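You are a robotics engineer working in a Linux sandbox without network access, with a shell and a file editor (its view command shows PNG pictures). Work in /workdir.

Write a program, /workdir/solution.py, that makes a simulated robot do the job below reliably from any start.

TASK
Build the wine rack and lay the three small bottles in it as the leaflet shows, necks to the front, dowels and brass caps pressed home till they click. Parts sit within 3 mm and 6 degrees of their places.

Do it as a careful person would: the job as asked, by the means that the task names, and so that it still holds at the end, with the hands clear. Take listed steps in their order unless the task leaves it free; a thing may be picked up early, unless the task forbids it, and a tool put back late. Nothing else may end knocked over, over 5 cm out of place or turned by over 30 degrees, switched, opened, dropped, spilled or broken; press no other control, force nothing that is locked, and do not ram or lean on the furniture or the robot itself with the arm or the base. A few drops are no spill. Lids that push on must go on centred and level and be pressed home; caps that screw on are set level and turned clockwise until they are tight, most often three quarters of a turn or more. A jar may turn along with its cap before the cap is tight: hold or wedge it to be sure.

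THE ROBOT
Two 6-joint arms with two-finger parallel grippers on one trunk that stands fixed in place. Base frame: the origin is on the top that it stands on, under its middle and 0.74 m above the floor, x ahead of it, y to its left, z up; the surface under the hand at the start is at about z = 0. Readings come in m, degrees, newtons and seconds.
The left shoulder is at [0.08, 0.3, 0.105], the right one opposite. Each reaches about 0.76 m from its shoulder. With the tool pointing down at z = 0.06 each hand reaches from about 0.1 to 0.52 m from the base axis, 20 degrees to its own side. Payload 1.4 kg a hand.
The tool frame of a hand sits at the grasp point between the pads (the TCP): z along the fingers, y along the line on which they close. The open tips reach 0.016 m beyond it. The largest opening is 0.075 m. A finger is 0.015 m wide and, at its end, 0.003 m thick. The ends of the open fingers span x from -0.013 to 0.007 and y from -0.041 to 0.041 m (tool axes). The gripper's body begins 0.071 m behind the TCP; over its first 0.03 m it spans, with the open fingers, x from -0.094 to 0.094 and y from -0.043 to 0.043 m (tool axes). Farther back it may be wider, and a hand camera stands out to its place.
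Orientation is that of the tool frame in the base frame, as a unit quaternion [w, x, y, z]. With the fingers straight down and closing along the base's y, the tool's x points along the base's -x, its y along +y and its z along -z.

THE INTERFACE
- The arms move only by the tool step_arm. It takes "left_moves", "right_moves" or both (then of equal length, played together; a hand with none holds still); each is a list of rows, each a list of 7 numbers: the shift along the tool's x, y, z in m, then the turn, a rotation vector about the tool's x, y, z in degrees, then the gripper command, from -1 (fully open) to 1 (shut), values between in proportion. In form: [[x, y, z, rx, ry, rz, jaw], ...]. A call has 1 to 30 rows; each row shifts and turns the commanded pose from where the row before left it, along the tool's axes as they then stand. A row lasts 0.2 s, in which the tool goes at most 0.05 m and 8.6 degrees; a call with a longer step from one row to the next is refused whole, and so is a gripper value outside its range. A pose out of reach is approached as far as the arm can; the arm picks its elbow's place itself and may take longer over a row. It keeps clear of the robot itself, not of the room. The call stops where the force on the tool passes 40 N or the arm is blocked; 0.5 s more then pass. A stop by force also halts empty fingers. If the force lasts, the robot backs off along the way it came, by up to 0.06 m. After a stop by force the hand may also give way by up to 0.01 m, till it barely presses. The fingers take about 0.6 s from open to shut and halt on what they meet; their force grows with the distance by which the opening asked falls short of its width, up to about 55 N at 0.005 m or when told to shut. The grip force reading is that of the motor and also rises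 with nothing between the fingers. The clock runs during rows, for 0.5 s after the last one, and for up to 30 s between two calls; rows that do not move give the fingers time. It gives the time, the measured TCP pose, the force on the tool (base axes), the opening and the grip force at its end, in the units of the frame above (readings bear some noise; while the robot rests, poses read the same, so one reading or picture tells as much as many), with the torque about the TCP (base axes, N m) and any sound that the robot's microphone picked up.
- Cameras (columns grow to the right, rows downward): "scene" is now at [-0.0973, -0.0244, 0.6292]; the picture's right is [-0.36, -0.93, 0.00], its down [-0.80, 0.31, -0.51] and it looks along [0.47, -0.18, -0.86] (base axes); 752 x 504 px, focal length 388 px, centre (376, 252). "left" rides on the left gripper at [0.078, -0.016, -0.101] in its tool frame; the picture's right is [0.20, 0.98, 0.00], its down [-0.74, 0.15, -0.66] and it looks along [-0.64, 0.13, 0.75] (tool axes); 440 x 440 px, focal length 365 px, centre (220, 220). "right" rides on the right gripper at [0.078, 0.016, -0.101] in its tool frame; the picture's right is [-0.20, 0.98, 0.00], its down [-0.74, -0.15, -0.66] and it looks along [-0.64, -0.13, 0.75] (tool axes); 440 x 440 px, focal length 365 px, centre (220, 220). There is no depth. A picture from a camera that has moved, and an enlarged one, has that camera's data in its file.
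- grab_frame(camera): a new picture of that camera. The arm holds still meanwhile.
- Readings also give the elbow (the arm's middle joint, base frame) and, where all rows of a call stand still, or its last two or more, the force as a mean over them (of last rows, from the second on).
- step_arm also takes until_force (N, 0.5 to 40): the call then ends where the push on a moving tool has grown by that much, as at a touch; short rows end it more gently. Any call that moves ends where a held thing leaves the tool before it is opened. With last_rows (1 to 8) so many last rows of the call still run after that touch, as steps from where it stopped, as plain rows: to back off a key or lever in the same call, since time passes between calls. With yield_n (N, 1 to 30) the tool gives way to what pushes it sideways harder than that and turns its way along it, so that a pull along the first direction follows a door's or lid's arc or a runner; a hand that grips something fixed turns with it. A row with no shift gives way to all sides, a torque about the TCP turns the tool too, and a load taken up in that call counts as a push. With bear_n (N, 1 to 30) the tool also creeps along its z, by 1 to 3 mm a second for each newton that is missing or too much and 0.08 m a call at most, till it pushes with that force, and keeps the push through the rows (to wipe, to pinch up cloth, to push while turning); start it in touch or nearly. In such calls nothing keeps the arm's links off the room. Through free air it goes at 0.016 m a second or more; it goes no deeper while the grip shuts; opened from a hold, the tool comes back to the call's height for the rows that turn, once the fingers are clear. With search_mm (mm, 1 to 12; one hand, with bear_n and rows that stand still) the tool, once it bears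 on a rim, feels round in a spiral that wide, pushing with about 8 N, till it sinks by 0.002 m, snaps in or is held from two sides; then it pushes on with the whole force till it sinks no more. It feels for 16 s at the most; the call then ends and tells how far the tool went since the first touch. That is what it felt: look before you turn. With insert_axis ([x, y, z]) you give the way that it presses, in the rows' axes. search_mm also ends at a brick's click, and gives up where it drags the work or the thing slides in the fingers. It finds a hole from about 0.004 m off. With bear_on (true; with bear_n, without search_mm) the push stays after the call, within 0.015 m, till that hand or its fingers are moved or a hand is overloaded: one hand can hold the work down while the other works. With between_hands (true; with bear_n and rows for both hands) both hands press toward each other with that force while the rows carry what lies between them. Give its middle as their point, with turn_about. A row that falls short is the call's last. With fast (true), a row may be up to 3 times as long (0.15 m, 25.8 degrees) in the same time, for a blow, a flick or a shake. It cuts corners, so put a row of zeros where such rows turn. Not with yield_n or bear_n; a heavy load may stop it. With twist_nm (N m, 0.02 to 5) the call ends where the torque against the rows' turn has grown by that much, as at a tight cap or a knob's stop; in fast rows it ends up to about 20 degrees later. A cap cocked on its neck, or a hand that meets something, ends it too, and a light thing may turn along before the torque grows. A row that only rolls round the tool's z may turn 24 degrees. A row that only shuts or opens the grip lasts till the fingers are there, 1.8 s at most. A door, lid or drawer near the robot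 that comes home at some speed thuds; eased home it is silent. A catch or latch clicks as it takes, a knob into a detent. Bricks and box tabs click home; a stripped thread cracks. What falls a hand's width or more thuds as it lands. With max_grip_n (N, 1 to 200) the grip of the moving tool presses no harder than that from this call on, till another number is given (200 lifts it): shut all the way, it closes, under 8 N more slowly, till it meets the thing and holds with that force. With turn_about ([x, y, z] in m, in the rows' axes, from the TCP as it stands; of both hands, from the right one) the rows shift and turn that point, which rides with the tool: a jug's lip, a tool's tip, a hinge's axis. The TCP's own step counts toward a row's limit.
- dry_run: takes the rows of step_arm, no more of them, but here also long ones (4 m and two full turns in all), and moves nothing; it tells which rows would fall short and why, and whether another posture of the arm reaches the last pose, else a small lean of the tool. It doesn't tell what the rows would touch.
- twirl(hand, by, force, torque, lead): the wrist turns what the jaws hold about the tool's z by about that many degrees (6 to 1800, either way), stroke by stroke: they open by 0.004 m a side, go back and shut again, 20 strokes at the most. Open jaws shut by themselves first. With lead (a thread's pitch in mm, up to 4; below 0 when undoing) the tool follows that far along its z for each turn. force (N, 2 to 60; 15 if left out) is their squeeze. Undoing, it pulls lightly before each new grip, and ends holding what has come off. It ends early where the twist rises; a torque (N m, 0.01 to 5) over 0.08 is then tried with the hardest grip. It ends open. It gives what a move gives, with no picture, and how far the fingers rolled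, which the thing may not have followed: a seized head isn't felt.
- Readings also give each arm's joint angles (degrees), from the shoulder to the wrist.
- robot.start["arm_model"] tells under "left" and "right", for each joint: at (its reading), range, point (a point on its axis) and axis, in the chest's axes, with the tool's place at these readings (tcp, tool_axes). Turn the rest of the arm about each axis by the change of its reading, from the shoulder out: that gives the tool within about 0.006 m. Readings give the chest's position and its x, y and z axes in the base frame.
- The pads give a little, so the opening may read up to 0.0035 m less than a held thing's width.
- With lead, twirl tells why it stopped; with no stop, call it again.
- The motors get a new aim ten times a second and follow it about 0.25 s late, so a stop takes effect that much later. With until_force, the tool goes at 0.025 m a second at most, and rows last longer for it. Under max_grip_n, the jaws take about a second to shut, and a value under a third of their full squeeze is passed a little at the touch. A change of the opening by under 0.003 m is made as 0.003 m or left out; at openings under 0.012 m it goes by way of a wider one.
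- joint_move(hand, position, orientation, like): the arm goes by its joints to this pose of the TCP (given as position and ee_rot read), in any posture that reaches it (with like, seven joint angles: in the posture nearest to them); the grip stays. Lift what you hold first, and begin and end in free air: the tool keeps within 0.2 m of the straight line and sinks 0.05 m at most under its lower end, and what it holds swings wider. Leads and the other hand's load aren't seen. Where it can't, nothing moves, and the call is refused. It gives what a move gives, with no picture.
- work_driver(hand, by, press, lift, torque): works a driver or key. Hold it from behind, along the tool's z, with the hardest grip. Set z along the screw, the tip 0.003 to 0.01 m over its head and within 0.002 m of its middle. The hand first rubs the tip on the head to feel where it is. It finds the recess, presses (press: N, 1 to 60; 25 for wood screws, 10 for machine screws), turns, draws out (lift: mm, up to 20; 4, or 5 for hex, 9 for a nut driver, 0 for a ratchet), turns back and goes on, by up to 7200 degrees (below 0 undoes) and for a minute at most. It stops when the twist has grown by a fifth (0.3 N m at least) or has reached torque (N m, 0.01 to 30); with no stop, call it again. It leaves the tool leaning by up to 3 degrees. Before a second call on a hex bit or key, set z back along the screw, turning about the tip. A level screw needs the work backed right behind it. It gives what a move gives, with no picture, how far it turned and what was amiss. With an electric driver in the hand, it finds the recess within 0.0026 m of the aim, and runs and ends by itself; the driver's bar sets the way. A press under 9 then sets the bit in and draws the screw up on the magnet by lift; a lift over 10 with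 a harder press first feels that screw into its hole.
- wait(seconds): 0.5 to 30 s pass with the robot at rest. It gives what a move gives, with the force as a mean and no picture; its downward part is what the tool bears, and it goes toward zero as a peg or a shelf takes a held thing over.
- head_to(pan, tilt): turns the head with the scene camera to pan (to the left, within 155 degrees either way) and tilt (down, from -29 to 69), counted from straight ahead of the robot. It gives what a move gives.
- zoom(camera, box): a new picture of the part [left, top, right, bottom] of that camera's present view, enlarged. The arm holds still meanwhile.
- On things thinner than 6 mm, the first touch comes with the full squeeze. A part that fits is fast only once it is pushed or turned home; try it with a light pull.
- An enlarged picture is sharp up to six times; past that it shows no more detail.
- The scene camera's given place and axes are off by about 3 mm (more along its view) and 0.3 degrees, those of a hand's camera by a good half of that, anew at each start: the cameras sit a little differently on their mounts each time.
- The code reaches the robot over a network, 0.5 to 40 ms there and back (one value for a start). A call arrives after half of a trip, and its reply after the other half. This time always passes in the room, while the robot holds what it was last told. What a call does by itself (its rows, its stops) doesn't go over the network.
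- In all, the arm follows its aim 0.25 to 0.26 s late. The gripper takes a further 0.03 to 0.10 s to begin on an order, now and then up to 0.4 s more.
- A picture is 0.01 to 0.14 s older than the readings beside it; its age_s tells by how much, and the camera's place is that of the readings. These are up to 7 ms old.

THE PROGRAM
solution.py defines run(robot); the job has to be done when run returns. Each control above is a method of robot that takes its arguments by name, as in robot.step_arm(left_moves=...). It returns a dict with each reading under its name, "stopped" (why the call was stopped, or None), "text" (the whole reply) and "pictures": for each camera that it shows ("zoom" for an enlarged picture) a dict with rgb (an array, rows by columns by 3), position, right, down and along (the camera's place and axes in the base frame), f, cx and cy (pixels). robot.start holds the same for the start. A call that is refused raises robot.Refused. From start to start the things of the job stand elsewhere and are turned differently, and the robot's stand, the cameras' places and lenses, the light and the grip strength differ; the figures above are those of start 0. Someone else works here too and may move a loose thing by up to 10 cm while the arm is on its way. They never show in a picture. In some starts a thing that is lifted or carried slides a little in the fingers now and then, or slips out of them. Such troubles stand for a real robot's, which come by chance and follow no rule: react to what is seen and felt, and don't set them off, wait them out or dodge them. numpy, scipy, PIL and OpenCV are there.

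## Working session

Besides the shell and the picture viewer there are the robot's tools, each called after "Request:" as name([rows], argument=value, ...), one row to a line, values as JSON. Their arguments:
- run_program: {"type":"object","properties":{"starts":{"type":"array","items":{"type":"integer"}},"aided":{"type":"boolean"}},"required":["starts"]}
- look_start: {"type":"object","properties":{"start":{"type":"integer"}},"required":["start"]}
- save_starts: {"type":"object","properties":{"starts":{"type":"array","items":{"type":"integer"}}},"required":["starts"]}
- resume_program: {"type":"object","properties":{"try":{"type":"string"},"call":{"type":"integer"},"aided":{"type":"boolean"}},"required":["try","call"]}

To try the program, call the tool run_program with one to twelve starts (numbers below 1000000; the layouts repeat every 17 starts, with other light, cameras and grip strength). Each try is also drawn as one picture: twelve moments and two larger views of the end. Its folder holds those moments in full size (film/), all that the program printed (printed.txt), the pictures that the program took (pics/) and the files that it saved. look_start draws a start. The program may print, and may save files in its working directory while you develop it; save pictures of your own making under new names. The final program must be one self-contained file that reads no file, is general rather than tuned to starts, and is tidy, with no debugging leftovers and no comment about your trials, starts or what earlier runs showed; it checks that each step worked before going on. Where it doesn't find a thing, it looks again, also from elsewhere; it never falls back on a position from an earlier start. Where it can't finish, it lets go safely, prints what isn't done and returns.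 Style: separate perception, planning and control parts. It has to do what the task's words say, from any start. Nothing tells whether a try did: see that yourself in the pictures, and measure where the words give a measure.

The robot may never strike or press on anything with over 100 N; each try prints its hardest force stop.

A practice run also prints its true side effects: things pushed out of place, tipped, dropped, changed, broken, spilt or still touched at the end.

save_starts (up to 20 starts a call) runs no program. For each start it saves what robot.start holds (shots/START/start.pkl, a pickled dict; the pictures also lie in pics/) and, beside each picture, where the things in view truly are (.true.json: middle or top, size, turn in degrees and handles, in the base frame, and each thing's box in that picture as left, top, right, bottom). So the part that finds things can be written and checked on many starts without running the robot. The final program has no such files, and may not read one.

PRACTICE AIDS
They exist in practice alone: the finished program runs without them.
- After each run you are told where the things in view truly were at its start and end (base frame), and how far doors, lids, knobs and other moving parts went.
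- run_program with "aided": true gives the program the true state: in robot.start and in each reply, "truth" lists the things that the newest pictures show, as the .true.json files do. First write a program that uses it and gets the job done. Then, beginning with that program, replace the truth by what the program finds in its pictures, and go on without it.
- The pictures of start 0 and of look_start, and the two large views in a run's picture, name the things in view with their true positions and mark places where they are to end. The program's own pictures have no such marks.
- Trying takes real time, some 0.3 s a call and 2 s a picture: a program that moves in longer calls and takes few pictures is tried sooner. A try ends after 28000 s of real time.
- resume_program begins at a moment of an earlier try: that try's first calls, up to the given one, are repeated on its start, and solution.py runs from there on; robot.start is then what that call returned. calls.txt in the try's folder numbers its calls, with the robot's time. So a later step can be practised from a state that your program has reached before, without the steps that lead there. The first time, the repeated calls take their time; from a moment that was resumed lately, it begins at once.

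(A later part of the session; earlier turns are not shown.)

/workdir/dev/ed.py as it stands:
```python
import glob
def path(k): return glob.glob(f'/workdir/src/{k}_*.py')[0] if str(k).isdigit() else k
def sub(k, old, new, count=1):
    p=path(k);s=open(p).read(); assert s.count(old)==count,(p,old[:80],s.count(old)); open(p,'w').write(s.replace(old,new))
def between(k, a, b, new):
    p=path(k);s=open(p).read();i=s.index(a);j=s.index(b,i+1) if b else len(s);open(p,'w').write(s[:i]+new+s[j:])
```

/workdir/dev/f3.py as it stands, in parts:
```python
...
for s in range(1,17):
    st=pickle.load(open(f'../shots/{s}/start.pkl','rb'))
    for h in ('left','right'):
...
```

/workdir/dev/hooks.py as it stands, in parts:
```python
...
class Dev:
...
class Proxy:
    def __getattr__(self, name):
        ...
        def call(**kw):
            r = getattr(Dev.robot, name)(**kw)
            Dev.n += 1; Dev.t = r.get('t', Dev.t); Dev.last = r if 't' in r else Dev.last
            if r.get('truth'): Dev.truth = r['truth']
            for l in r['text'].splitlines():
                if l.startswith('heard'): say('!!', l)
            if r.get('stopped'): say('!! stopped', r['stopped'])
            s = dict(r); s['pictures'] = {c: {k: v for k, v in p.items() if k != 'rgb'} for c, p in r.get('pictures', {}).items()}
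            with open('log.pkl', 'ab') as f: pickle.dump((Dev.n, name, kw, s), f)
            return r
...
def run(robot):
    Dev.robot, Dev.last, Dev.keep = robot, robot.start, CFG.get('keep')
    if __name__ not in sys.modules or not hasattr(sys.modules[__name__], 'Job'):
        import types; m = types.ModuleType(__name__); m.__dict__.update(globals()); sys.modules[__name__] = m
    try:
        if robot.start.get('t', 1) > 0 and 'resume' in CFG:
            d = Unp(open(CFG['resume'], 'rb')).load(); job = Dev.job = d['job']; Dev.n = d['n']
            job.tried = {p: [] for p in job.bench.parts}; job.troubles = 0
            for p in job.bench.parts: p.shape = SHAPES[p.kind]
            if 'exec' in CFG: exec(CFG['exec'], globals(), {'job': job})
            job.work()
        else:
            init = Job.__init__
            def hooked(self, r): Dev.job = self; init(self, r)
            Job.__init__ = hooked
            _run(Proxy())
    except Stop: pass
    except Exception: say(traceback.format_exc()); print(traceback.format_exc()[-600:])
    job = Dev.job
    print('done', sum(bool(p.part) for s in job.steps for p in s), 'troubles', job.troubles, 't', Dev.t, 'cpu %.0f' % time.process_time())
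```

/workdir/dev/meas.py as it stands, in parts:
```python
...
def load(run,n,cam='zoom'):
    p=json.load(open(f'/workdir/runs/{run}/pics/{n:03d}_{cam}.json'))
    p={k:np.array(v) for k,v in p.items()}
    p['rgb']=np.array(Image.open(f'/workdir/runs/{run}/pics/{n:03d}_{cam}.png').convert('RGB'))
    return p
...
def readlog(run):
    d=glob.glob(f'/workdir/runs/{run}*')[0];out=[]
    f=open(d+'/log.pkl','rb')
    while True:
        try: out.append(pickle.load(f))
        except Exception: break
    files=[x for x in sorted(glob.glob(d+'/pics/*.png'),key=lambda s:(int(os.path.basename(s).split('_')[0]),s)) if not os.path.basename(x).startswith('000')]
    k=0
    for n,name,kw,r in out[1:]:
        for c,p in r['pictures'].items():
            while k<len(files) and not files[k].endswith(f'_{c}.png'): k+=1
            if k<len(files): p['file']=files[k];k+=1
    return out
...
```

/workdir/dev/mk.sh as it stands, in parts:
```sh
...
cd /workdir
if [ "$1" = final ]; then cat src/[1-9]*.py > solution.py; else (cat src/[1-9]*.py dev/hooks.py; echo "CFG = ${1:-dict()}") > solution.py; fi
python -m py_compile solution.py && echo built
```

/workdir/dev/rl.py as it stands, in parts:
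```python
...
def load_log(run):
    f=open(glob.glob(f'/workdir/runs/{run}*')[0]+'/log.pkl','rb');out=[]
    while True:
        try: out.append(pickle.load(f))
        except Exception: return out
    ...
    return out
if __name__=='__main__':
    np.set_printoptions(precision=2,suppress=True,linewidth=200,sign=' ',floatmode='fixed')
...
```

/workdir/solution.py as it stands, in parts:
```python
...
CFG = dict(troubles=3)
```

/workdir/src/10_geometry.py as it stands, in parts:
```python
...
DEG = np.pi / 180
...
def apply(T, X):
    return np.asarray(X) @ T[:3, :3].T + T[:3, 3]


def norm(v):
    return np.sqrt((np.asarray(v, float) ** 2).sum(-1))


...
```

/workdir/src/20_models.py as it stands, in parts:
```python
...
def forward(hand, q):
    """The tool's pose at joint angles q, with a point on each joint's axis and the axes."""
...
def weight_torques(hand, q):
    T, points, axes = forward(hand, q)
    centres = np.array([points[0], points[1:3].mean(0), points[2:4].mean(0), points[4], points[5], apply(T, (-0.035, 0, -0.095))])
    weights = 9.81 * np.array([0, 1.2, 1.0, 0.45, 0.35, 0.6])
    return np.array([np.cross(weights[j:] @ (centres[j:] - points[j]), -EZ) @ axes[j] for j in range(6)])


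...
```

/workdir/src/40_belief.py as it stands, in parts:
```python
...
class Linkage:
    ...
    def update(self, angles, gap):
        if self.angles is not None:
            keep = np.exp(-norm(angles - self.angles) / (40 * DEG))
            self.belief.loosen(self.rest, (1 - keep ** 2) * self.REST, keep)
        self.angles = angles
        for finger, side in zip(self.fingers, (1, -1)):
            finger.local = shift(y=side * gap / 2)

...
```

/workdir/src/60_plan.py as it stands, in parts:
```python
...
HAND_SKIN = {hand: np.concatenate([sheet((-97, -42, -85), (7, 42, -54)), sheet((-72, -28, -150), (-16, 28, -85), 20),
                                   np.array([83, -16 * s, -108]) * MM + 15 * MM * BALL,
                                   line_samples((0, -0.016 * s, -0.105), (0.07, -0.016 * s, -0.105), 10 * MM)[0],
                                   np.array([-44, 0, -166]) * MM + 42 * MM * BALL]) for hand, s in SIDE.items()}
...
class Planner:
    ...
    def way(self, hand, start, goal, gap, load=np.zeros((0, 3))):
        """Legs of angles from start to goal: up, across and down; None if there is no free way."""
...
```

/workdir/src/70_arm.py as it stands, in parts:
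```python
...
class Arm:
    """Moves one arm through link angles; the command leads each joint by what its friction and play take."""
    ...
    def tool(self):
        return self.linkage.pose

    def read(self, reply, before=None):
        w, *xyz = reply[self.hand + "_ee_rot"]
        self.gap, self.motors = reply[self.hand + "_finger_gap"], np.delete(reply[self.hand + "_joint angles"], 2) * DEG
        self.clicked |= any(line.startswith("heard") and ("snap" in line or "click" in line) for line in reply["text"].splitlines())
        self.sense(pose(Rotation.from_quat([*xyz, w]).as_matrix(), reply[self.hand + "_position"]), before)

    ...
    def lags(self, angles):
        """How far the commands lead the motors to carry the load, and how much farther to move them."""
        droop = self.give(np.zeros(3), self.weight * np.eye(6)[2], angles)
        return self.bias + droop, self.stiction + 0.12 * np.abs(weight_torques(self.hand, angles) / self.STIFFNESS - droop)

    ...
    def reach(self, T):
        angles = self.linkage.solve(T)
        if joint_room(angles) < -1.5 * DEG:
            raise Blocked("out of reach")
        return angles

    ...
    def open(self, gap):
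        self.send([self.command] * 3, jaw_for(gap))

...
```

View /workdir/runs/016_start10/v016.jpg

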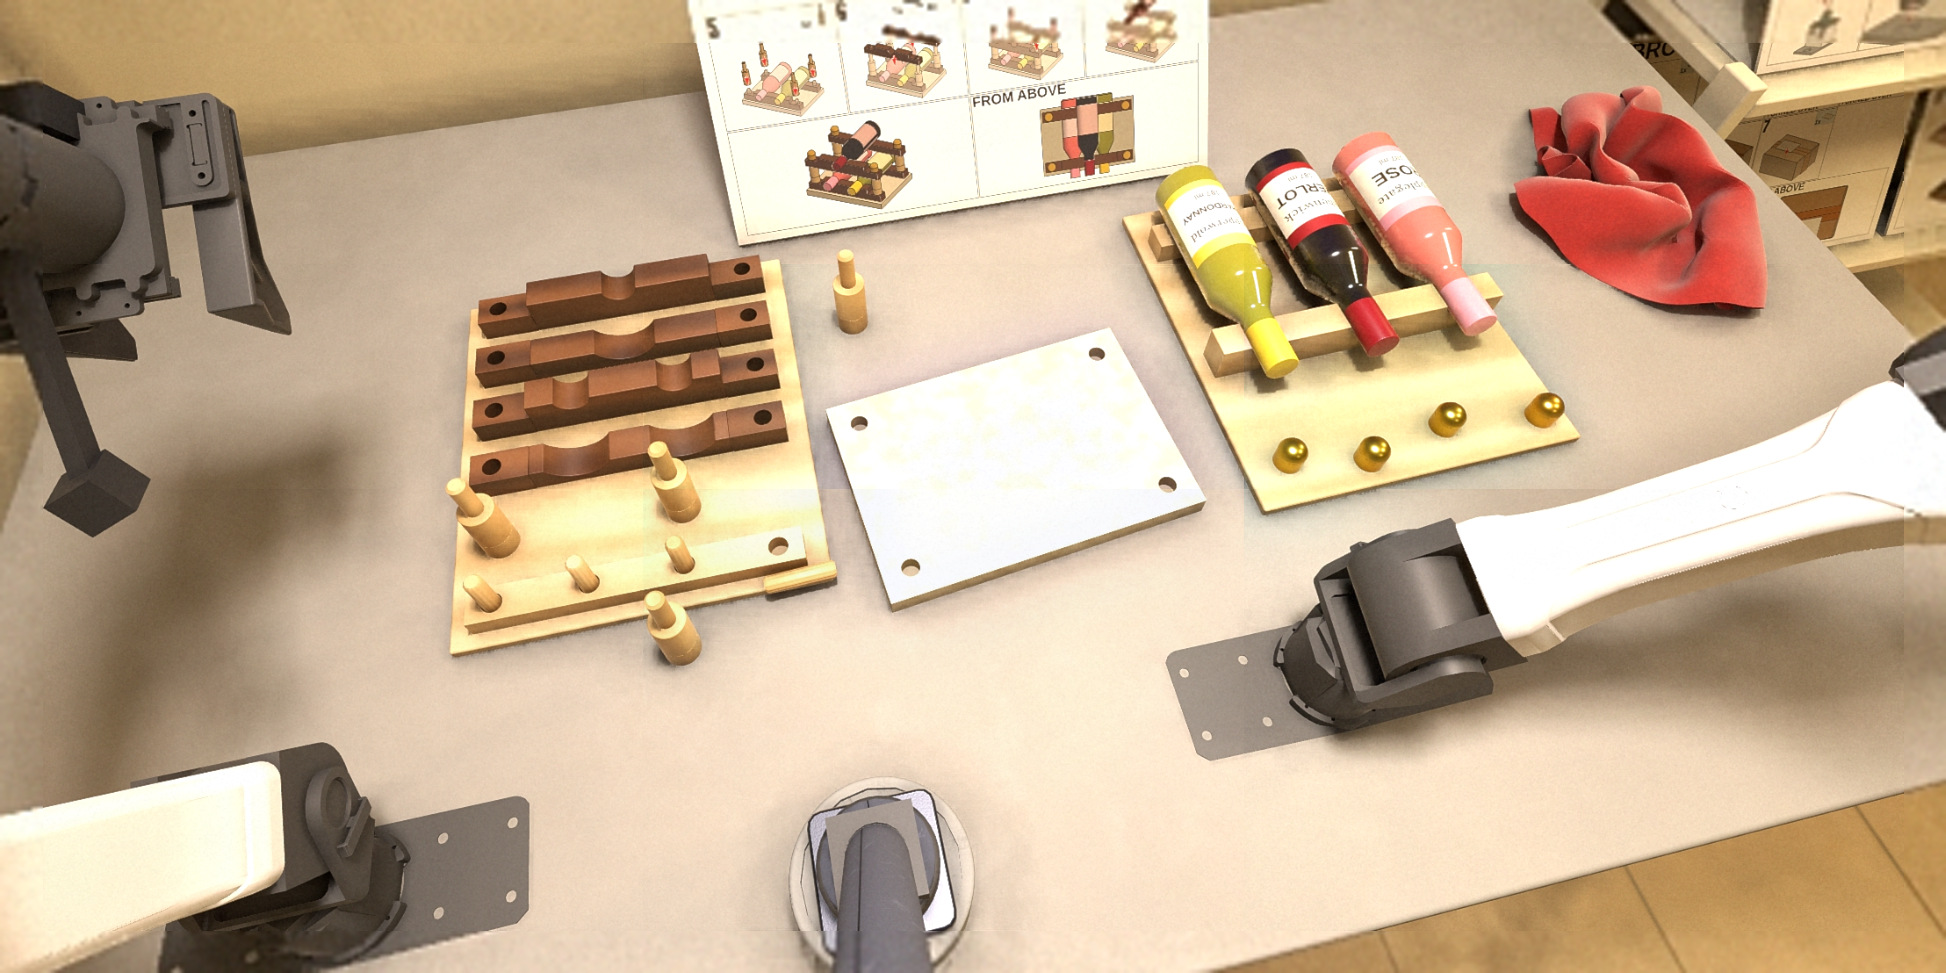

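```bash
cd /workdir; cat src/50_search.py; ls runs/016_start10/pics | head -20; head -22 runs/016_start10/calls.txt | cut -c1-100
```

```text
# ======================================================================================
# Perception: searching a picture for the kit's parts
# ======================================================================================

def stances(kind):
    """The ways in which a part may rest, as groups of poses over a spot of the ground."""
    shape = SHAPES[kind]
    step = 6 * MM / shape.reach
    if kind in FIXTURES:
        return [[turn(EZ, yaw) @ turn(EY, 30 * DEG * (kind == "leaflet")) for yaw in np.arange(-20 * DEG, 20 * DEG, step)]]
    if not isinstance(shape, Turned):
        return [[turn(EZ, yaw) for yaw in np.arange(0, np.pi, step)]]
    lying = [shift(z=shape.radius * np.cos(rise)) @ turn(EZ, yaw) @ turn(EY, np.pi / 2 - rise)
             for rise in ([0, 16 * DEG] if kind == "post" else [0])
             for yaw in np.arange(0, np.pi if kind == "dowel" else 2 * np.pi, min(step, 30 * DEG))]
    return [[np.eye(4)], lying]


class Search:
    """Scores poses of parts by the colours and the edges of one picture that known things leave unexplained."""

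    def __init__(self, view, camera, ground):
        self.view = view.scaled(min(view.f, 720 * camera[2, 3] / abs(camera[2, 2])))
        self.back, self.ground, self.known = inv(camera), ground, np.zeros((0, 4))
        self.edges = np.array([cv2.dilate(m, np.ones((3, 3), np.uint8)) for m in self.view.edge_maps(0.8)])
        tone = cv2.blur(self.view.tone, (3, 3))
        self.colours = np.dstack([tone.mean(-1), -np.diff(tone, axis=-1)])
        uv = self.view.pixels(apply(self.back, self.spots(20 * MM)))
        table = sample(self.colours, uv[self.view.inside(uv)])
        warmth = table[:, 1:].sum(1)
        self.colours -= np.median(table[warmth <= np.median(warmth)], 0)
        self.edges[:, [0, -1]] = self.edges[:, :, [0, -1]] = 0.3
        self.open = np.pad(np.ones(self.view.size[::-1] - 2, np.float32), 1, constant_values=0.3)

    def spots(self, step):
        xy = np.stack(np.meshgrid(*(np.arange(a, b, step) for a, b in WORK_AREA.T)), -1).reshape(-1, 2)
        return np.c_[xy, self.ground(xy)]

    def block(self, shape, T):
        """Marks what a large thing covers as telling nothing by its colour."""
        P = apply(self.back @ T, list(product(*zip(shape.low, shape.high))) if shape is not BOTTLE else shape.skin)
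        if P[:, 2].min() > 0.02:
            cv2.fillConvexPoly(self.open, cv2.convexHull(np.round(self.view.pixels(P)).astype(np.int32)), 0.3)

    def likeness(self, kind, colours):
        colour, width, _ = LOOKS[kind]
        return np.exp(-0.5 * (((colours - np.float32(colour)) / np.float32(width)) ** 4).sum(-1))

    def tint(self, kind, T):
        """How well the picture's colours suit a part at T."""
        uv = self.view.pixels(apply(self.back @ T, np.array(LOOKS[kind][2]) * MM))
        return self.likeness(kind, sample(self.colours, uv)).mean()

    def explain(self, shape, T, covers):
        """Takes the edges of a known thing out."""
        M = self.back @ T
        X, D, _ = visible_edges(self.view, shape, M, [(s, self.back @ S, grow) for s, S, grow in covers], 1.5)
        uv, normal = project_edges(self.view, M, X, D)
        self.known = np.r_[self.known, np.c_[uv, normal]]
        step = max(shape.reach / 75 * self.view.f / M[2, 3], 1.5)
        for centre, (nx, ny), k in zip(uv, normal, direction_bins(normal)):
            ends = np.round(centre + step / 2 * np.array([(ny, -nx), (-ny, nx)])).astype(int).tolist()
            for near in (k - 1, k, (k + 1) % 8):
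                cv2.line(self.edges[near], *ends, 0.25, 3)

    def merit(self, view, shape, T, covers):
        """How well a sharp view of the same picture shows a thing at T; edges of known things count for little."""
        M = self.back @ T
        X, D, W = visible_edges(view, shape, M, [(s, self.back @ S, grow) for s, S, grow in covers], 3)
        if not len(X):
            return 0.0
        offset, clear = match_edges(view, *project_edges(view, M, X, D), 3)
        uv, normal = project_edges(self.view, M, X, D)
        near = self.known[((self.known[:, :2] > uv.min(0) - 3) & (self.known[:, :2] < uv.max(0) + 3)).all(1)]
        apart = uv[:, None] - near[:, :2]
        old = ((norm(apart) < 2.5) & (abs((apart * near[:, 2:]).sum(-1)) < 1.2) & (abs(normal @ near[:, 2:].T) > 0.93)).any(1)
        return np.average(clear * np.exp(-0.5 * (offset / 1.4) ** 2), weights=W * (1 - 0.85 * old)) - 0.15 * np.average(old, weights=W)

    def lookup(self, maps, layers, P, offsets):
        """The maps' values at the points P (camera frame) for each of their offsets."""
        (width, height), P = self.view.size, P.astype(np.float32)
        scale = np.float32(self.view.f) / (P[:, 2] + offsets[:, 2:])
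        u, v = (np.clip((P[:, k] + offsets[:, k:k + 1]) * scale + np.float32(self.view.c[k] + 0.5), 0, size - 1).astype(np.int32)
                for k, size in enumerate((width, height)))
        return maps.take((layers * height + v) * width + u)

    def propose(self, kind, group):
        """Yields the likeliest poses of a part, the best first."""
        shape, marks = SHAPES[kind], np.array(LOOKS[kind][2]) * MM
        likeness = np.minimum(self.likeness(kind, self.colours), self.open)
        if shape.reach < 50 * MM:
            likeness *= cv2.dilate(self.edges.max(0), np.ones((15, 15), np.uint8)) > 0.45
        spots, found = self.spots((3.5 if shape.reach > 50 * MM else 2.5) * MM), []
        cells = np.floor(spots[:, :2] / 0.16) @ (1, 100)
        for cell in np.unique(cells):
            here = spots[cells == cell]
            offsets = ((here - here.mean(0)) @ self.back[:3, :3].T).astype(np.float32)
            for stance in group:
                M = self.back @ shift(*here.mean(0)) @ stance
                tint = self.lookup(likeness, 0, apply(M, marks), offsets).mean(1)
                keep = np.flatnonzero(tint > 0.5)
                if M[2, 3] < 0.05 or not len(keep):
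                    continue
                X, D, W = shape.outline(inv(M)[:3, 3], shape.reach / 7)
                bins = direction_bins(project_edges(self.view, M, X, D)[1]).astype(np.int32)
                score = self.lookup(self.edges, bins, apply(M, X), offsets[keep]) @ (W / W.sum()) * tint[keep] ** 0.3
                for _ in range(3):
                    best = score.argmax()
                    found.append((score[best], shift(*here[keep[best]]) @ stance))
                    score[norm(here[keep] - here[keep[best]]) < 15 * MM] = 0
        chosen, ends = [], [shape.middle, (shape.high + shape.middle) / 2 * (EZ if isinstance(shape, Turned) else EX)]
        for score, T in sorted(found, key=lambda entry: -entry[0]):
            if score > 0.3 and all(norm(apply(T, ends) - others).max() > 12 * MM for others in chosen):
                chosen.append(apply(T, ends))
                yield T


000_left.json
000_left.png
000_right.json
000_right.png
000_scene.json
000_scene.png
008_scene.json
008_scene.png
009_zoom.json
009_zoom.png
010_zoom.json
010_zoom.png
011_zoom.json
011_zoom.png
012_zoom.json
012_zoom.png
013_zoom.json
013_zoom.png
014_zoom.json
014_zoom.png
1 1.2 s head_to
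2 2.0 s joint_move
3 4.1 s step_arm
4 4.9 s joint_move
5 7.4 s step_arm
6 11.5 s step_arm
7 11.6 s grab_frame
8 11.6 s zoom
9 11.6 s zoom
10 11.6 s zoom
11 11.7 s zoom
12 11.7 s zoom
13 11.7 s zoom
14 11.7 s zoom
15 11.8 s zoom
16 11.8 s zoom
17 31.0 s step_arm
18 31.8 s joint_move
19 35.4 s step_arm
20 35.4 s grab_frame
21 36.3 s joint_move
22 38.4 s step_arm
```

```bash
cd /workdir; cat dev/lib.py; cat > dev/replay.py <<'E'
"""replay.py RUN [STATE_N] [UNTIL_N]: runs the present dev build on a try's logged replies (in /tmp/rp)."""
import sys, os, glob, pickle, json, types, shutil
import numpy as np, cv2
class End(BaseException): pass
def load_log(run):
    f = open(run + '/log.pkl', 'rb'); out = []
    while True:
        try: out.append(pickle.load(f))
        except Exception: return out
class Fake:
    class Refused(Exception): pass
    def __init__(self, run, first=0, until=10**9):
        self.run, self.log, self.until = run, load_log(run), until
        files = sorted(f for f in glob.glob(run + '/pics/*.png') if not os.path.basename(f).startswith('000'))
        files.sort(key=lambda f: int(os.path.basename(f).split('_')[0]))
        shots = [e[0] for e in self.log if e[3].get('pictures')]
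        self.files = dict(zip(shots, files))
        self.log = [e for e in self.log if e[0] > first]
        self.start = pickle.load(open(run + '/start.pkl', 'rb')) if os.path.exists(run + '/start.pkl') else {'t': 0}
        if first: self.start = dict(self.start, t=1)
    def __getattr__(self, name):
        if name.startswith('__'): raise AttributeError(name)
        def call(**kw):
            if not self.log or self.log[0][0] > self.until: raise End()
            n, was, okw, r = self.log.pop(0)
            if was != name: print('call', n, 'was', was, 'now', name); raise End()
            for p in r['pictures'].values(): p['rgb'] = cv2.imread(self.files[n])[..., ::-1].copy()
            return r
        return call
def module():
    src = ''.join(open(f).read() for f in sorted(glob.glob('/workdir/src/[1-9]*.py'))) + open('/workdir/dev/hooks.py').read() + '\nCFG = {}\n'
    m = types.ModuleType('sol'); sys.modules['sol'] = m; open('/tmp/sol.py', 'w').write(src); exec(compile(src, '/tmp/sol.py', 'exec'), m.__dict__); return m
def replay(run, first=0, until=10**9, m=None, **cfg):
    run = glob.glob(f'/workdir/runs/{run}')[0]; m = m or module()
    shutil.rmtree('/tmp/rp', ignore_errors=True); os.makedirs('/tmp/rp'); os.chdir('/tmp/rp')
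    m.CFG.update(cfg)
    if first: m.CFG['resume'] = f'{run}/state{first:03d}.pkl'
    try: m.run(Fake(run, first, until))
    except End: pass
    return m
if __name__ == '__main__':
    replay(sys.argv[1], *map(int, sys.argv[2:])); print(open('/tmp/rp/dev.txt').read())
E
cd dev; python - <<'E'
from ed import *
sub('hooks.py','''    Dev.robot, Dev.last, Dev.keep = robot, robot.start, CFG.get('keep')
''','''    Dev.robot, Dev.last, Dev.keep = robot, robot.start, CFG.get('keep')
    pickle.dump(dict(robot.start), open('start.pkl', 'wb'))
''')
E
cat > x.py <<'E'
from replay import *
m=module()
g=m.Arm.glide
def glide(s,T,*a,**k):
    print('before',np.degrees(s.angles),'goal',np.degrees(s.reach(T)))
    g(s,T,*a,**k); print(m.Dev.n,'after',np.degrees(s.angles),(s.tool[:3,3]-T[:3,3])*1e3,'bias',np.degrees(s.bias),'stic',np.degrees(s.stiction))
m.Arm.glide=glide
replay('016_start3',92,98,m)
E
python x.py
```

```text
import glob as _g, os as _o
_o.environ.setdefault('OMP_NUM_THREADS','1')
for _f in sorted(_g.glob('/workdir/src/[1-8]*.py')): exec(compile(open(_f).read(),_f,'exec'))
from meas import *
np.set_printoptions(precision=4,suppress=True,linewidth=170)
def Tof(r,h):
    q=r[h+'_ee_rot'];return pose(Rotation.from_quat([*q[1:],q[0]]).as_matrix(),r[h+'_position'])
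def overlay(view,C,items,k=1,covers=()):
    im=cv2.resize(view.rgb,None,fx=k,fy=k,interpolation=cv2.INTER_CUBIC) if k!=1 else view.rgb.copy()
    Ms=[(s,inv(C)@T,0.) for s,T in items];cv=[(s,inv(C)@T,g) for s,T,g in covers]
    for i,(s,M,_) in enumerate(Ms):
        X,D,W=visible_edges(view,s,M,Ms[:i]+Ms[i+1:]+cv,spacing=4/k)
        for u in project_edges(view,M,X,D)[0]:
            u=np.round((u+.5)*k-.5).astype(int);im[u[1],u[0]]=(0,255,255)
    return im
before [69.6 48.3 41.9 78.2 87.  -1.3] goal [69.4 46.7 55.8 66.2 87.7 -1.3]
97 after [69.4 46.4 57.3 65.3 87.3 -1.2] [-1.9 -1.5 -4.1] bias [-0.  -0.3  0.  -0.2 -0.1 -0.1] stic [0.3 0.6 0.7 0.8 0.6 0.8]
before [69.4 46.4 57.3 65.3 87.3 -1.2] goal [69.4 46.8 55.7 66.3 87.7 -1.3]
98 after [69.4 46.7 56.8 65.6 87.8 -1.1] [-0.3 -1.7 -4.3] bias [-0.  -0.3  0.  -0.2 -0.1 -0.1] stic [0.3 0.6 0.7 0.8 0.6 0.8]
Trouble: the fingers did not get down to the dowel
```

```bash
cd /workdir/dev; cat > x.py <<'E'
from replay import *
import pickle
data=[]
for run in ('016_start7','016_start6','016_start3'):
    m=module()
    f=m.Arm.follow
    def follow(s,path,rest=1,jaw=None,free=True,f=f,m=m):
        q0=s.motors.copy();n0=m.Dev.n;f(s,path,rest,jaw,free)
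        if free: data.append(dict(run=run,n=m.Dev.n,calls=m.Dev.n-n0,hand=s.hand,q=s.motors.copy(),q0=q0,way=s.way.copy(),lag=s.command-s.motors,path=np.array(path),w=s.weight,lags=s.lags(s.angles),tau=m.weight_torques(s.hand,s.angles),F=m.Dev.last[s.hand+'_force']))
    m.Arm.follow=follow
    first=min(int(os.path.basename(p)[5:8]) for p in glob.glob(f'/workdir/runs/{run}/state*.pkl'))
    replay(run,first,m=m)
pickle.dump(data,open('/workdir/dev/lagdata.pkl','wb'));print(len(data))
E
python x.py 2>&1 | tail -12
cat > y.py <<'E'
import pickle,numpy as np
np.set_printoptions(precision=2,suppress=True,linewidth=200,sign=' ',floatmode='fixed')
D=pickle.load(open('/workdir/dev/lagdata.pkl','rb'));deg=np.degrees
for d in D:
    sur=deg(d['lag']-d['lags'][0]-d['way']*d['lags'][1]);mv=np.abs(d['q']-d['q0'])>np.radians(.5)
    if np.abs(sur*mv).max()>.6: print(d['run'][-1],d['n'],d['hand'][0],len(d['path']),d['calls'],'w%d'%d['w'],np.round(deg(d['q'])).astype(int),'dq',np.round(deg(d['q']-d['q0'])[1:4]).astype(int),'way',d['way'][1:4].astype(int),'sur',(sur*mv)[1:5],'lag',deg(d['lag'])[1:4])
E
python y.py | head -70
```

```text
done 19 troubles 0 t 686.6 cpu 53
Trouble: the arm fell short
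call 129 was step_arm now joint_move
Trouble: the fingers did not get down to the dowel
Trouble: the arm fell short
Trouble: the arm fell short
262
7 101 r 5 1 w0 [70 46 56 65 88 -3] dq [ -1  13 -11] way [-1  1 -1] sur [-0.41  0.82 -0.57 -0.00] lag [-2.16  1.78 -1.48]
7 104 r 4 2 w0 [70 47 44 76 88 -3] dq [  1 -12  11] way [ 1 -1  1] sur [ 0.77 -1.47  0.78 -0.00] lag [ 2.14 -2.62  1.45]
7 219 l 15 2 w0 [ 27  15  98  59  72 -61] dq [ 36  -1 -12] way [ 1 -1 -1] sur [ 0.01  1.62 -0.10 -0.18] lag [ 1.01  0.51 -0.80]
7 233 l 1 1 w0 [ 66  46  51  66  80 -24] dq [ 0  1 -1] way [ 1  1 -1] sur [-0.00 -0.72  0.25  0.00] lag [ 0.98  0.19 -0.77]
7 312 r 14 1 w0 [ 65  40  57  60  91   6] dq [ 19 -21  -7] way [-1  1 -1] sur [-0.68  0.37 -0.46  0.00] lag [-2.51  1.28 -1.51]
7 361 r 14 1 w0 [ 68  46  51  51  93   9] dq [ 43 -50 -12] way [-1  1 -1] sur [-0.82  0.67 -0.68  0.23] lag [-2.72  1.62 -1.92]
7 387 r 4 1 w0 [ 44  49  49  62  68 -40] dq [  0 -10  10] way [ 1 -1  1] sur [-0.00 -0.69  0.24 -0.00] lag [ 1.12 -2.01  0.98]
7 390 r 12 1 w0 [ 10   9  90  76  60 -74] dq [-40  40  14] way [-1  1 -1] sur [ 0.11 -0.17  0.99 -0.35] lag [-1.29  0.52  0.50]
7 403 r 19 1 w0 [-30 -10  91  65  90   0] dq [-19   1 -12] way [-1  1 -1] sur [ 0.26 -0.65  0.19 -0.24] lag [-0.84  0.16 -0.79]
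7 488 r 15 2 w0 [ 49   5  89  74  89   6] dq [ 16 -37  21] way [ 1 -1  1] sur [-0.09  0.30 -0.24  1.15] lag [ 0.73 -0.92  0.43]
7 505 r 18 2 w0 [-55  -3 119  51  93   9] dq [ -6  29 -21] way [ 1  1 -1] sur [ 0.03 -0.35  0.09 -1.00] lag [ 0.80  0.47 -0.66]
6 89 r 15 1 w0 [75 46 44 69 90 -3] dq [ 51 -71  20] way [-1  1 -1] sur [-0.93  0.79 -0.93  0.01] lag [-2.64  1.72 -2.09]
3 97 r 6 2 w0 [69 46 57 65 87 -1] dq [ -2  15 -13] way [-1  1 -1] sur [ 0.32 -1.32  0.75  0.00] lag [-1.46 -0.18 -0.35]
3 120 r 20 2 w0 [-30 -10  91  64  91   1] dq [-60  55 -19] way [-1  1 -1] sur [ 0.26 -0.64  0.66 -0.56] lag [-0.79  0.37 -0.67]
3 122 r 17 2 w0 [-96  51  28  71  89  -1] dq [ 61 -63   7] way [ 1 -1  1] sur [-0.39  1.48 -1.25  1.26] lag [ 0.87  0.41 -0.11]
```

```bash
cd /workdir/dev; cat > y.py <<'E'
from lib import *
def chain(h,q):
    T,p,_=forward(h,np.array(q)*DEG);return [p[0]*(1,1,0),p[1],p[2],p[3],p[4],p[5],apply(T,(-.044,0,-.07)),T[:3,3]],T
def sd(a,b,c,d):
    A=np.linspace(a,b,40);B=np.linspace(c,d,40);return norm(A[:,None]-B).min()
for l,r in (([84.5,49.2,43.1,73.2,96.8,19.1],[-30.5,-9.1,89.6,65.4,89.7,0]),([84.6,49.6,39.8,75.6,96.9,19.2],[-30.5,-9.1,89.6,65.4,89.7,0]),([84.6,49.6,39.5,77.6,100.7,34.1],[-30.5,-9.1,89.6,65.4,89.7,0]),([0.2,-17.6,93.3,75.4,89.9,0],[69.3,48.1,43.4,77.2,87.8,-1]),([0.1,-17,91.7,76.4,89.9,0],[69.4,50.2,35.7,82.7,87.7,-1]),([-.5,-20.7,101.1,69.5,90,0],[69.3,46.4,57.2,65.3,87.4,-1])):
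    a,Ta=chain('left',l);b,Tb=chain('right',r)
    M=np.array([[sd(a[i],a[i+1],b[j],b[j+1]) for j in range(7)] for i in range(7)]);i,j=np.unravel_index(M.argmin(),M.shape)
    X=apply(Ta,HAND_SKIN['left']);Y=apply(Tb,HAND_SKIN['right'])
    print('axes',i,j,round(M.min()*1e3),'skin to axes',[round(norm(X[:,None]-np.linspace(b[j],b[j+1],30)).min()*1e3) for j in range(4)],'skin-skin',round(norm(X[:,None]-Y).min()*1e3), 'rskin to axes',[round(norm(Y[:,None]-np.linspace(a[j],a[j+1],30)).min()*1e3) for j in range(4)])
E
python y.py
```

```text
axes 5 1 112 skin to axes [73, 48, 124, 291] skin-skin 163 rskin to axes [685, 465, 231, 213]
axes 5 1 111 skin to axes [82, 49, 117, 286] skin-skin 157 rskin to axes [685, 464, 235, 213]
axes 5 1 119 skin to axes [94, 70, 119, 288] skin-skin 157 rskin to axes [685, 464, 236, 215]
axes 6 5 161 skin to axes [593, 368, 129, 120] skin-skin 78 rskin to axes [159, 158, 203, 175]
axes 6 5 160 skin to axes [595, 363, 132, 118] skin-skin 76 rskin to axes [165, 161, 193, 167]
axes 6 4 169 skin to axes [587, 375, 129, 127] skin-skin 89 rskin to axes [147, 147, 228, 193]
```

Request:
save_starts(starts=[34,35,36,37,38,39,40,41,42,43,44,45,46,47,48,49,50,51,52,53])

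```text
shots/34: start.pkl, pics/000_scene.true.json, pics/000_right.true.json, pics/000_left.true.json
shots/35: start.pkl, pics/000_scene.true.json, pics/000_right.true.json, pics/000_left.true.json
shots/36: start.pkl, pics/000_scene.true.json, pics/000_right.true.json, pics/000_left.true.json
shots/37: start.pkl, pics/000_scene.true.json, pics/000_right.true.json, pics/000_left.true.json
shots/38: start.pkl, pics/000_scene.true.json, pics/000_right.true.json, pics/000_left.true.json
shots/39: start.pkl, pics/000_scene.true.json, pics/000_right.true.json, pics/000_left.true.json
shots/40: start.pkl, pics/000_scene.true.json, pics/000_right.true.json, pics/000_left.true.json
shots/41: start.pkl, pics/000_scene.true.json, pics/000_right.true.json, pics/000_left.true.json
shots/42: start.pkl, pics/000_scene.true.json, pics/000_right.true.json, pics/000_left.true.json
shots/43: start.pkl, pics/000_scene.true.json, pics/000_right.true.json, pics/000_left.true.json
shots/44: start.pkl, pics/000_scene.true.json, pics/000_right.true.json, pics/000_left.true.json
shots/45: start.pkl, pics/000_scene.true.json, pics/000_right.true.json, pics/000_left.true.json
shots/46: start.pkl, pics/000_scene.true.json, pics/000_right.true.json, pics/000_left.true.json
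shots/47: start.pkl, pics/000_scene.true.json, pics/000_right.true.json, pics/000_left.true.json
shots/48: start.pkl, pics/000_scene.true.json, pics/000_right.true.json, pics/000_left.true.json
shots/49: start.pkl, pics/000_scene.true.json, pics/000_right.true.json, pics/000_left.true.json
shots/50: start.pkl, pics/000_scene.true.json, pics/000_right.true.json, pics/000_left.true.json
shots/51: start.pkl, pics/000_scene.true.json, pics/000_right.true.json, pics/000_left.true.json
shots/52: start.pkl, pics/000_scene.true.json, pics/000_right.true.json, pics/000_left.true.json
shots/53: start.pkl, pics/000_scene.true.json, pics/000_right.true.json, pics/000_left.true.json
```

Request:
save_starts(starts=[54,55,56,57,58,59,60,61,62,63,64,65,66,67,68,69,70,71,72,73])

```text
shots/54: start.pkl, pics/000_scene.true.json, pics/000_right.true.json, pics/000_left.true.json
shots/55: start.pkl, pics/000_scene.true.json, pics/000_right.true.json, pics/000_left.true.json
shots/56: start.pkl, pics/000_scene.true.json, pics/000_right.true.json, pics/000_left.true.json
shots/57: start.pkl, pics/000_scene.true.json, pics/000_right.true.json, pics/000_left.true.json
shots/58: start.pkl, pics/000_scene.true.json, pics/000_right.true.json, pics/000_left.true.json
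shots/59: start.pkl, pics/000_scene.true.json, pics/000_right.true.json, pics/000_left.true.json
shots/60: start.pkl, pics/000_scene.true.json, pics/000_right.true.json, pics/000_left.true.json
shots/61: start.pkl, pics/000_scene.true.json, pics/000_right.true.json, pics/000_left.true.json
shots/62: start.pkl, pics/000_scene.true.json, pics/000_right.true.json, pics/000_left.true.json
shots/63: start.pkl, pics/000_scene.true.json, pics/000_right.true.json, pics/000_left.true.json
shots/64: start.pkl, pics/000_scene.true.json, pics/000_right.true.json, pics/000_left.true.json
shots/65: start.pkl, pics/000_scene.true.json, pics/000_right.true.json, pics/000_left.true.json
shots/66: start.pkl, pics/000_scene.true.json, pics/000_right.true.json, pics/000_left.true.json
shots/67: start.pkl, pics/000_scene.true.json, pics/000_right.true.json, pics/000_left.true.json
shots/68: start.pkl, pics/000_scene.true.json, pics/000_right.true.json, pics/000_left.true.json
shots/69: start.pkl, pics/000_scene.true.json, pics/000_right.true.json, pics/000_left.true.json
shots/70: start.pkl, pics/000_scene.true.json, pics/000_right.true.json, pics/000_left.true.json
shots/71: start.pkl, pics/000_scene.true.json, pics/000_right.true.json, pics/000_left.true.json
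shots/72: start.pkl, pics/000_scene.true.json, pics/000_right.true.json, pics/000_left.true.json
shots/73: start.pkl, pics/000_scene.true.json, pics/000_right.true.json, pics/000_left.true.json
```

```bash
cd /workdir; cat src/30_pictures.py; cat dev/t2.py dev/sv.py
```

```text
# ======================================================================================
# Perception: edges in pictures
# ======================================================================================

class View:
    """A picture with its camera; T takes camera coordinates (right, down, along) to the base frame as reported."""

    def __init__(self, rgb, f, c, T):
        self.rgb, self.f, self.c, self.T = rgb, f, c, T
        self.size, self.cache = np.array(rgb.shape[1::-1]), {}

    @classmethod
    def of(cls, picture):
        u, _, vt = np.linalg.svd(np.c_[picture["right"], picture["down"], picture["along"]])
        centre = np.array([picture["cx"], picture["cy"]], float) - 0.5
        return cls(np.asarray(picture["rgb"]), float(picture["f"]), centre, pose(u @ vt, picture["position"]))

    @cached_property
    def tone(self):
        return np.log(self.rgb.astype(np.float32) + 14)

    def crop(self, uv, margin):
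        """The part of the picture round these pixels."""
        low = np.clip(uv.min(0) - margin, 0, self.size - 16).astype(int)
        high = np.clip(uv.max(0) + margin, low + 16, self.size).astype(int)
        return View(self.rgb[low[1]:high[1], low[0]:high[0]], self.f, self.c - low, self.T)

    def scaled(self, f):
        k = f / self.f
        rgb = cv2.resize(self.rgb, None, fx=k, fy=k, interpolation=cv2.INTER_AREA if k < 1 else cv2.INTER_CUBIC)
        return View(rgb, f, (self.c + 0.5) * k - 0.5, self.T)

    def paste(self, tile):
        """Lays in a sharper picture of a part, evened out to this one's exposure."""
        k = self.f / tile.f
        warp, size = np.c_[k * np.eye(2), self.c - k * tile.c], tuple(self.size)
        under = cv2.warpAffine(self.rgb, warp, tuple(tile.size), flags=cv2.WARP_INVERSE_MAP, borderMode=cv2.BORDER_REPLICATE)
        under, over = (cv2.blur(rgb.astype(np.float32) + 14, (121, 121)) for rgb in (under, tile.rgb))
        even = np.clip((tile.rgb + np.float32(14)) * under / over - 14, 0, 255).astype(np.uint8)
        cv2.warpAffine(even, warp, size, self.rgb, cv2.INTER_LINEAR, cv2.BORDER_TRANSPARENT)

    def pixels(self, P):
        """Pixels of points given in camera coordinates."""
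        return self.c + self.f * P[..., :2] / np.maximum(P[..., 2:], 1e-3)

    def inside(self, uv):
        return ((uv >= 3) & (uv <= self.size - 4)).all(-1)

    def slopes(self, blur):
        """The colour gradients, scaled so that a step of height 1 gives 1."""
        if blur not in self.cache:
            smooth = cv2.GaussianBlur(self.tone, (0, 0), blur)
            gain = np.sqrt(2 * np.pi * (blur ** 2 + 0.6)) / 8
            self.cache[blur] = [cv2.Sobel(smooth, cv2.CV_32F, a, 1 - a, scale=gain) for a in (1, 0)]
        return self.cache[blur]

    def edge_maps(self, blur):
        """How clearly an edge passes each pixel, for eight directions of its normal."""
        gx, gy = self.slopes(blur)
        mx, my = gx.mean(-1), gy.mean(-1)
        cx, cy = gx - mx[..., None], gy - my[..., None]
        xx, xy, yy = mx * mx + 3 * (cx * cx).sum(-1), mx * my + 3 * (cx * cy).sum(-1), my * my + 3 * (cy * cy).sum(-1)
        maps = []
        for a in np.arange(8) * np.pi / 8:
            c, s = float(np.cos(a)), float(np.sin(a))
            across = np.maximum(xx * c * c + 2 * xy * c * s + yy * s * s, 0)
            step = np.maximum(np.sqrt(across) - np.sqrt(np.maximum(xx + yy - across, 0)), 0) ** 2
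            maps.append(step / (step + 0.1 ** 2))
        return np.array(maps, np.float32)


def direction_bins(normal):
    return np.round(np.arctan2(normal[..., 1], normal[..., 0]) * 8 / np.pi).astype(int) % 8


def sample(image, uv):
    flat = np.ascontiguousarray(uv, np.float32).reshape(-1, 2)
    count = len(flat)
    flat = np.vstack([flat, np.zeros((1024 - count % 1024, 2), np.float32)]).reshape(-1, 1024, 2)
    out = cv2.remap(image, flat, None, cv2.INTER_LINEAR, borderMode=cv2.BORDER_REPLICATE)
    return out.reshape(-1, *image.shape[2:])[:count].reshape(*np.shape(uv)[:-1], *image.shape[2:])


def contrast(view, uv, normal, blur):
    """The height of the colour step across edges with these normals, less what runs the other way."""
    gx, gy = (sample(g, uv) for g in view.slopes(blur))
    nx, ny = normal[..., :1], normal[..., 1:]

    def size(g):
        mean = g.mean(-1)
        return np.sqrt(mean ** 2 + 3 * ((g - mean[..., None]) ** 2).sum(-1))
    return np.maximum(size(gx * nx + gy * ny) - size(gy * nx - gx * ny), 0)


def uncovered(P, covers):
    """Which points (camera frame) none of the covers (shape, pose in the camera frame, margin) hides."""
    free = np.ones(len(P), bool)
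    sight = unit(P)
    for shape, M, grow in covers:
        middle = apply(M, shape.middle)
        near = free & (middle @ middle - np.maximum(sight @ middle, 0) ** 2 < (shape.reach + 2 * abs(grow)) ** 2)
        if near.any():
            back = inv(M)
            free[near] = ~shape.hides(back[:3, 3], apply(back, P[near]), grow)
    return free


def visible_edges(view, shape, M, covers=(), spacing=5.0):
    """Edge points and tangents (own frame) of a shape at M (camera frame) that the picture shows, with weights."""
    eye = inv(M)[:3, 3]
    reach = norm(eye - np.clip(eye, shape.low, shape.high))
    X, D, W = shape.outline(eye, max(spacing * reach / view.f, shape.reach / 75))
    P = apply(M, X)
    keep = view.inside(view.pixels(P)) & (P[:, 2] > 0.02)
    keep[keep] = uncovered(P[keep], covers)
    X, D = X[keep], D[keep]
    return X, D, W[keep] * np.clip(1.5 * norm(np.cross(D, unit(X - eye))), 0.1, 1)


def project_edges(view, M, X, D):
    """Pixels and picture normals of edge points."""
    P = apply(M, X)
    uv = view.pixels(P)
    along = unit(view.pixels(P + 1e-4 * D @ M[:3, :3].T) - uv)
    return uv, np.c_[-along[:, 1], along[:, 0]]


def edge_gradients(view, P, normal):
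    """How far edge points (camera frame) move along their normals for each part of a twist of that frame."""
    g = np.c_[normal, -(normal * P[:, :2]).sum(1) / P[:, 2]] * (view.f / P[:, 2:])
    return np.c_[g, np.cross(P, g)]


def match_edges(view, uv, normal, span):
    """For each edge point, the offset along its normal to the likeliest edge within span pixels, and its clearness."""
    blur = 1.0 if span < 7 else 1.6 if span < 16 else 3.0
    offsets = np.linspace(-span, span, 2 * int(min(span * 1.5, 18)) + 1)
    along = np.c_[normal[:, 1], -normal[:, 0]]
    spots = uv[:, None] + offsets[None, :, None] * normal[:, None]
    c = sum(contrast(view, spots + k * blur * along[:, None], normal[:, None], blur) for k in (-1, 1)) / 2
    peak = (c[:, 1:-1] >= c[:, :-2]) & (c[:, 1:-1] > c[:, 2:])
    merit = peak * c[:, 1:-1] / (c[:, 1:-1] + 0.2) * np.exp(-0.8 * (offsets[1:-1] / span) ** 2)
    rows, best = np.arange(len(uv)), merit.argmax(1) + 1
    a, b, d = c[rows, best - 1], c[rows, best], c[rows, best + 1]
    fine = np.clip(0.5 * (a - d) / np.minimum(a - 2 * b + d, -1e-9), -0.5, 0.5)
    return offsets[best] + fine * (offsets[1] - offsets[0]), peak[rows, best - 1] * b ** 2 / (b ** 2 + 0.08 ** 2)


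def best_slide(view, uv, normal, weight, span):
    """The shift and roll of all edge points, within span pixels, that lays them best on edges; gives their new pixels."""
    cell = max(1, int(span / 24))
    pad = int(span / cell) + 1
    maps = np.array([cv2.resize(m, None, fx=1 / cell, fy=1 / cell, interpolation=cv2.INTER_AREA)
                     for m in view.edge_maps(1.6 if cell == 1 else 3.0)])
    maps = np.pad(maps - maps.mean(), ((0, 0), (2 * pad, 2 * pad), (2 * pad, 2 * pad)))
    offsets = np.arange(-pad, pad + 1) * cell
    prior = np.exp(-0.4 * (offsets[:, None] ** 2 + offsets ** 2) / span ** 2)
    best, centre = (-np.inf, uv), uv.mean(0)
    for roll in np.array([0, -2, 2, -4, 4][:1 + 2 * min(int(span / 20), 2)]) * DEG:
        turned = centre + (uv - centre) @ rot(EZ, roll)[:2, :2].T
        spots = np.clip(np.round((turned + 0.5) / cell - 0.5).astype(int) + pad, 0, np.array(maps.shape[:0:-1]) - 2 * pad - 1)
        score = prior * sum(w * maps[k, v:v + 2 * pad + 1, u:u + 2 * pad + 1]
                            for (u, v), k, w in zip(spots, direction_bins(normal), weight))
        if score.max() > best[0]:
            best = score.max(), turned + offsets[np.array(np.unravel_index(score.argmax(), score.shape))[::-1]]
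    return best[1]


from sv import *
import sys
def bench_of(s,v):
    b=Bench();b.cameras['scene'].local=v.T
    b.linkages['left'].update(np.array([0,-20,100,70,90,0])*DEG,.075);b.linkages['right'].update(np.array([-95,50,30,70,90,0])*DEG,.075)
    return b
if __name__=='__main__':
  for s in map(int,sys.argv[1:]):
    v,tr=mosaic_of(s);b=bench_of(s,v);t=time.process_time();b.search(v,'scene');t=time.process_time()-t
    out=[];err=[]
    off=np.median([min([p.middle-q['centre'] for p in b.known(q['kind'])],key=norm) for q in tr if b.known(q['kind'])],0)
    for q in tr:
        c=b.known(q['kind']);e=min([norm(p.middle-off-q['centre']) for p in c]+[9])
        if q['kind'] in SHAPES:
            if e>.006: out.append('%s %s off %.0f'%(q['kind'],q['centre'],e*1e3))
            else: err.append(e)
    print(s,'%.0fs'%t,'err %.1f/%.1f'%(np.mean(err)*1e3,max(err)*1e3),'lost',[p.kind for p in b.lost()],out,'low',['%s %.2f'%(p.kind,p.merit) for p in b.known() if p.merit<.65 and 'board' not in p.kind])
    print('    ',sorted([d[2] for d in b.dbg])[::-1])
    cv2.imwrite(f'/workdir/pics/det{s}.png',overlay(v,b.cameras['scene'].pose,[(p.shape,p.pose) for p in b.known()])[...,::-1])
    pickle.dump(b,open(f'/workdir/dev/bench{s}.pkl','wb'))
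from lib import *
import time
def run_of(s): return ('011' if s<26 else '012')+f'_start{s}'
K={'limestone plinth':'plinth','two bottle back rail':'low back rail','two bottle neck rail':'low neck rail','one bottle back rail':'top back rail','one bottle neck rail':'top neck rail','brass post cap':'cap','rack post':'post','beech dowel':'dowel','small rose bottle':'rose','small merlot bottle':'merlot','small chardonnay bottle':'chardonnay'}
def mosaic_of(s,F=1000.):
    L=readlog(run_of(s)); tiles=[View.of(pic(r['pictures']['zoom'])) for n,name,kw,r in L if name=='zoom']
    base=[View.of(pic(r['pictures']['scene'])) for n,name,kw,r in L if name=='grab_frame'][0]
    uv=base.pixels(apply(inv(base.T),[(x,y,z) for x in WORK_AREA[:,0] for y in WORK_AREA[:,1] for z in (0,.09)]))
    m=base.crop(uv,4).scaled(F)
    for t in tiles: m.paste(t)
    truth={}
    for n,name,kw,r in L:
        for t in r['truth']: truth[(t['name'],tuple(t['centre']))]=dict(t,kind=K.get(t['name'],t['name']))
    return m,list(truth.values())
if __name__=='__main__':
    v,tr=mosaic_of(30);cv2.imwrite('/workdir/pics/r.png',v.rgb[...,::-1])
    t=time.process_time();S=Search(v,v.T,lambda xy:np.zeros(len(xy))+.004);print(S.view.size,time.process_time()-t)
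    for k in ('parts board','bottle board','plinth','rose','merlot','low back rail','cap','post','dowel'):
        t=time.process_time();c=S.propose(k,6);print(k,'%.1fs'%(time.process_time()-t),*['%.2f %s %d|'%(s,np.round(apply(T,SHAPES[k].middle)*1e3),bearing(T[:3,0])/DEG) for s,T in c])
```

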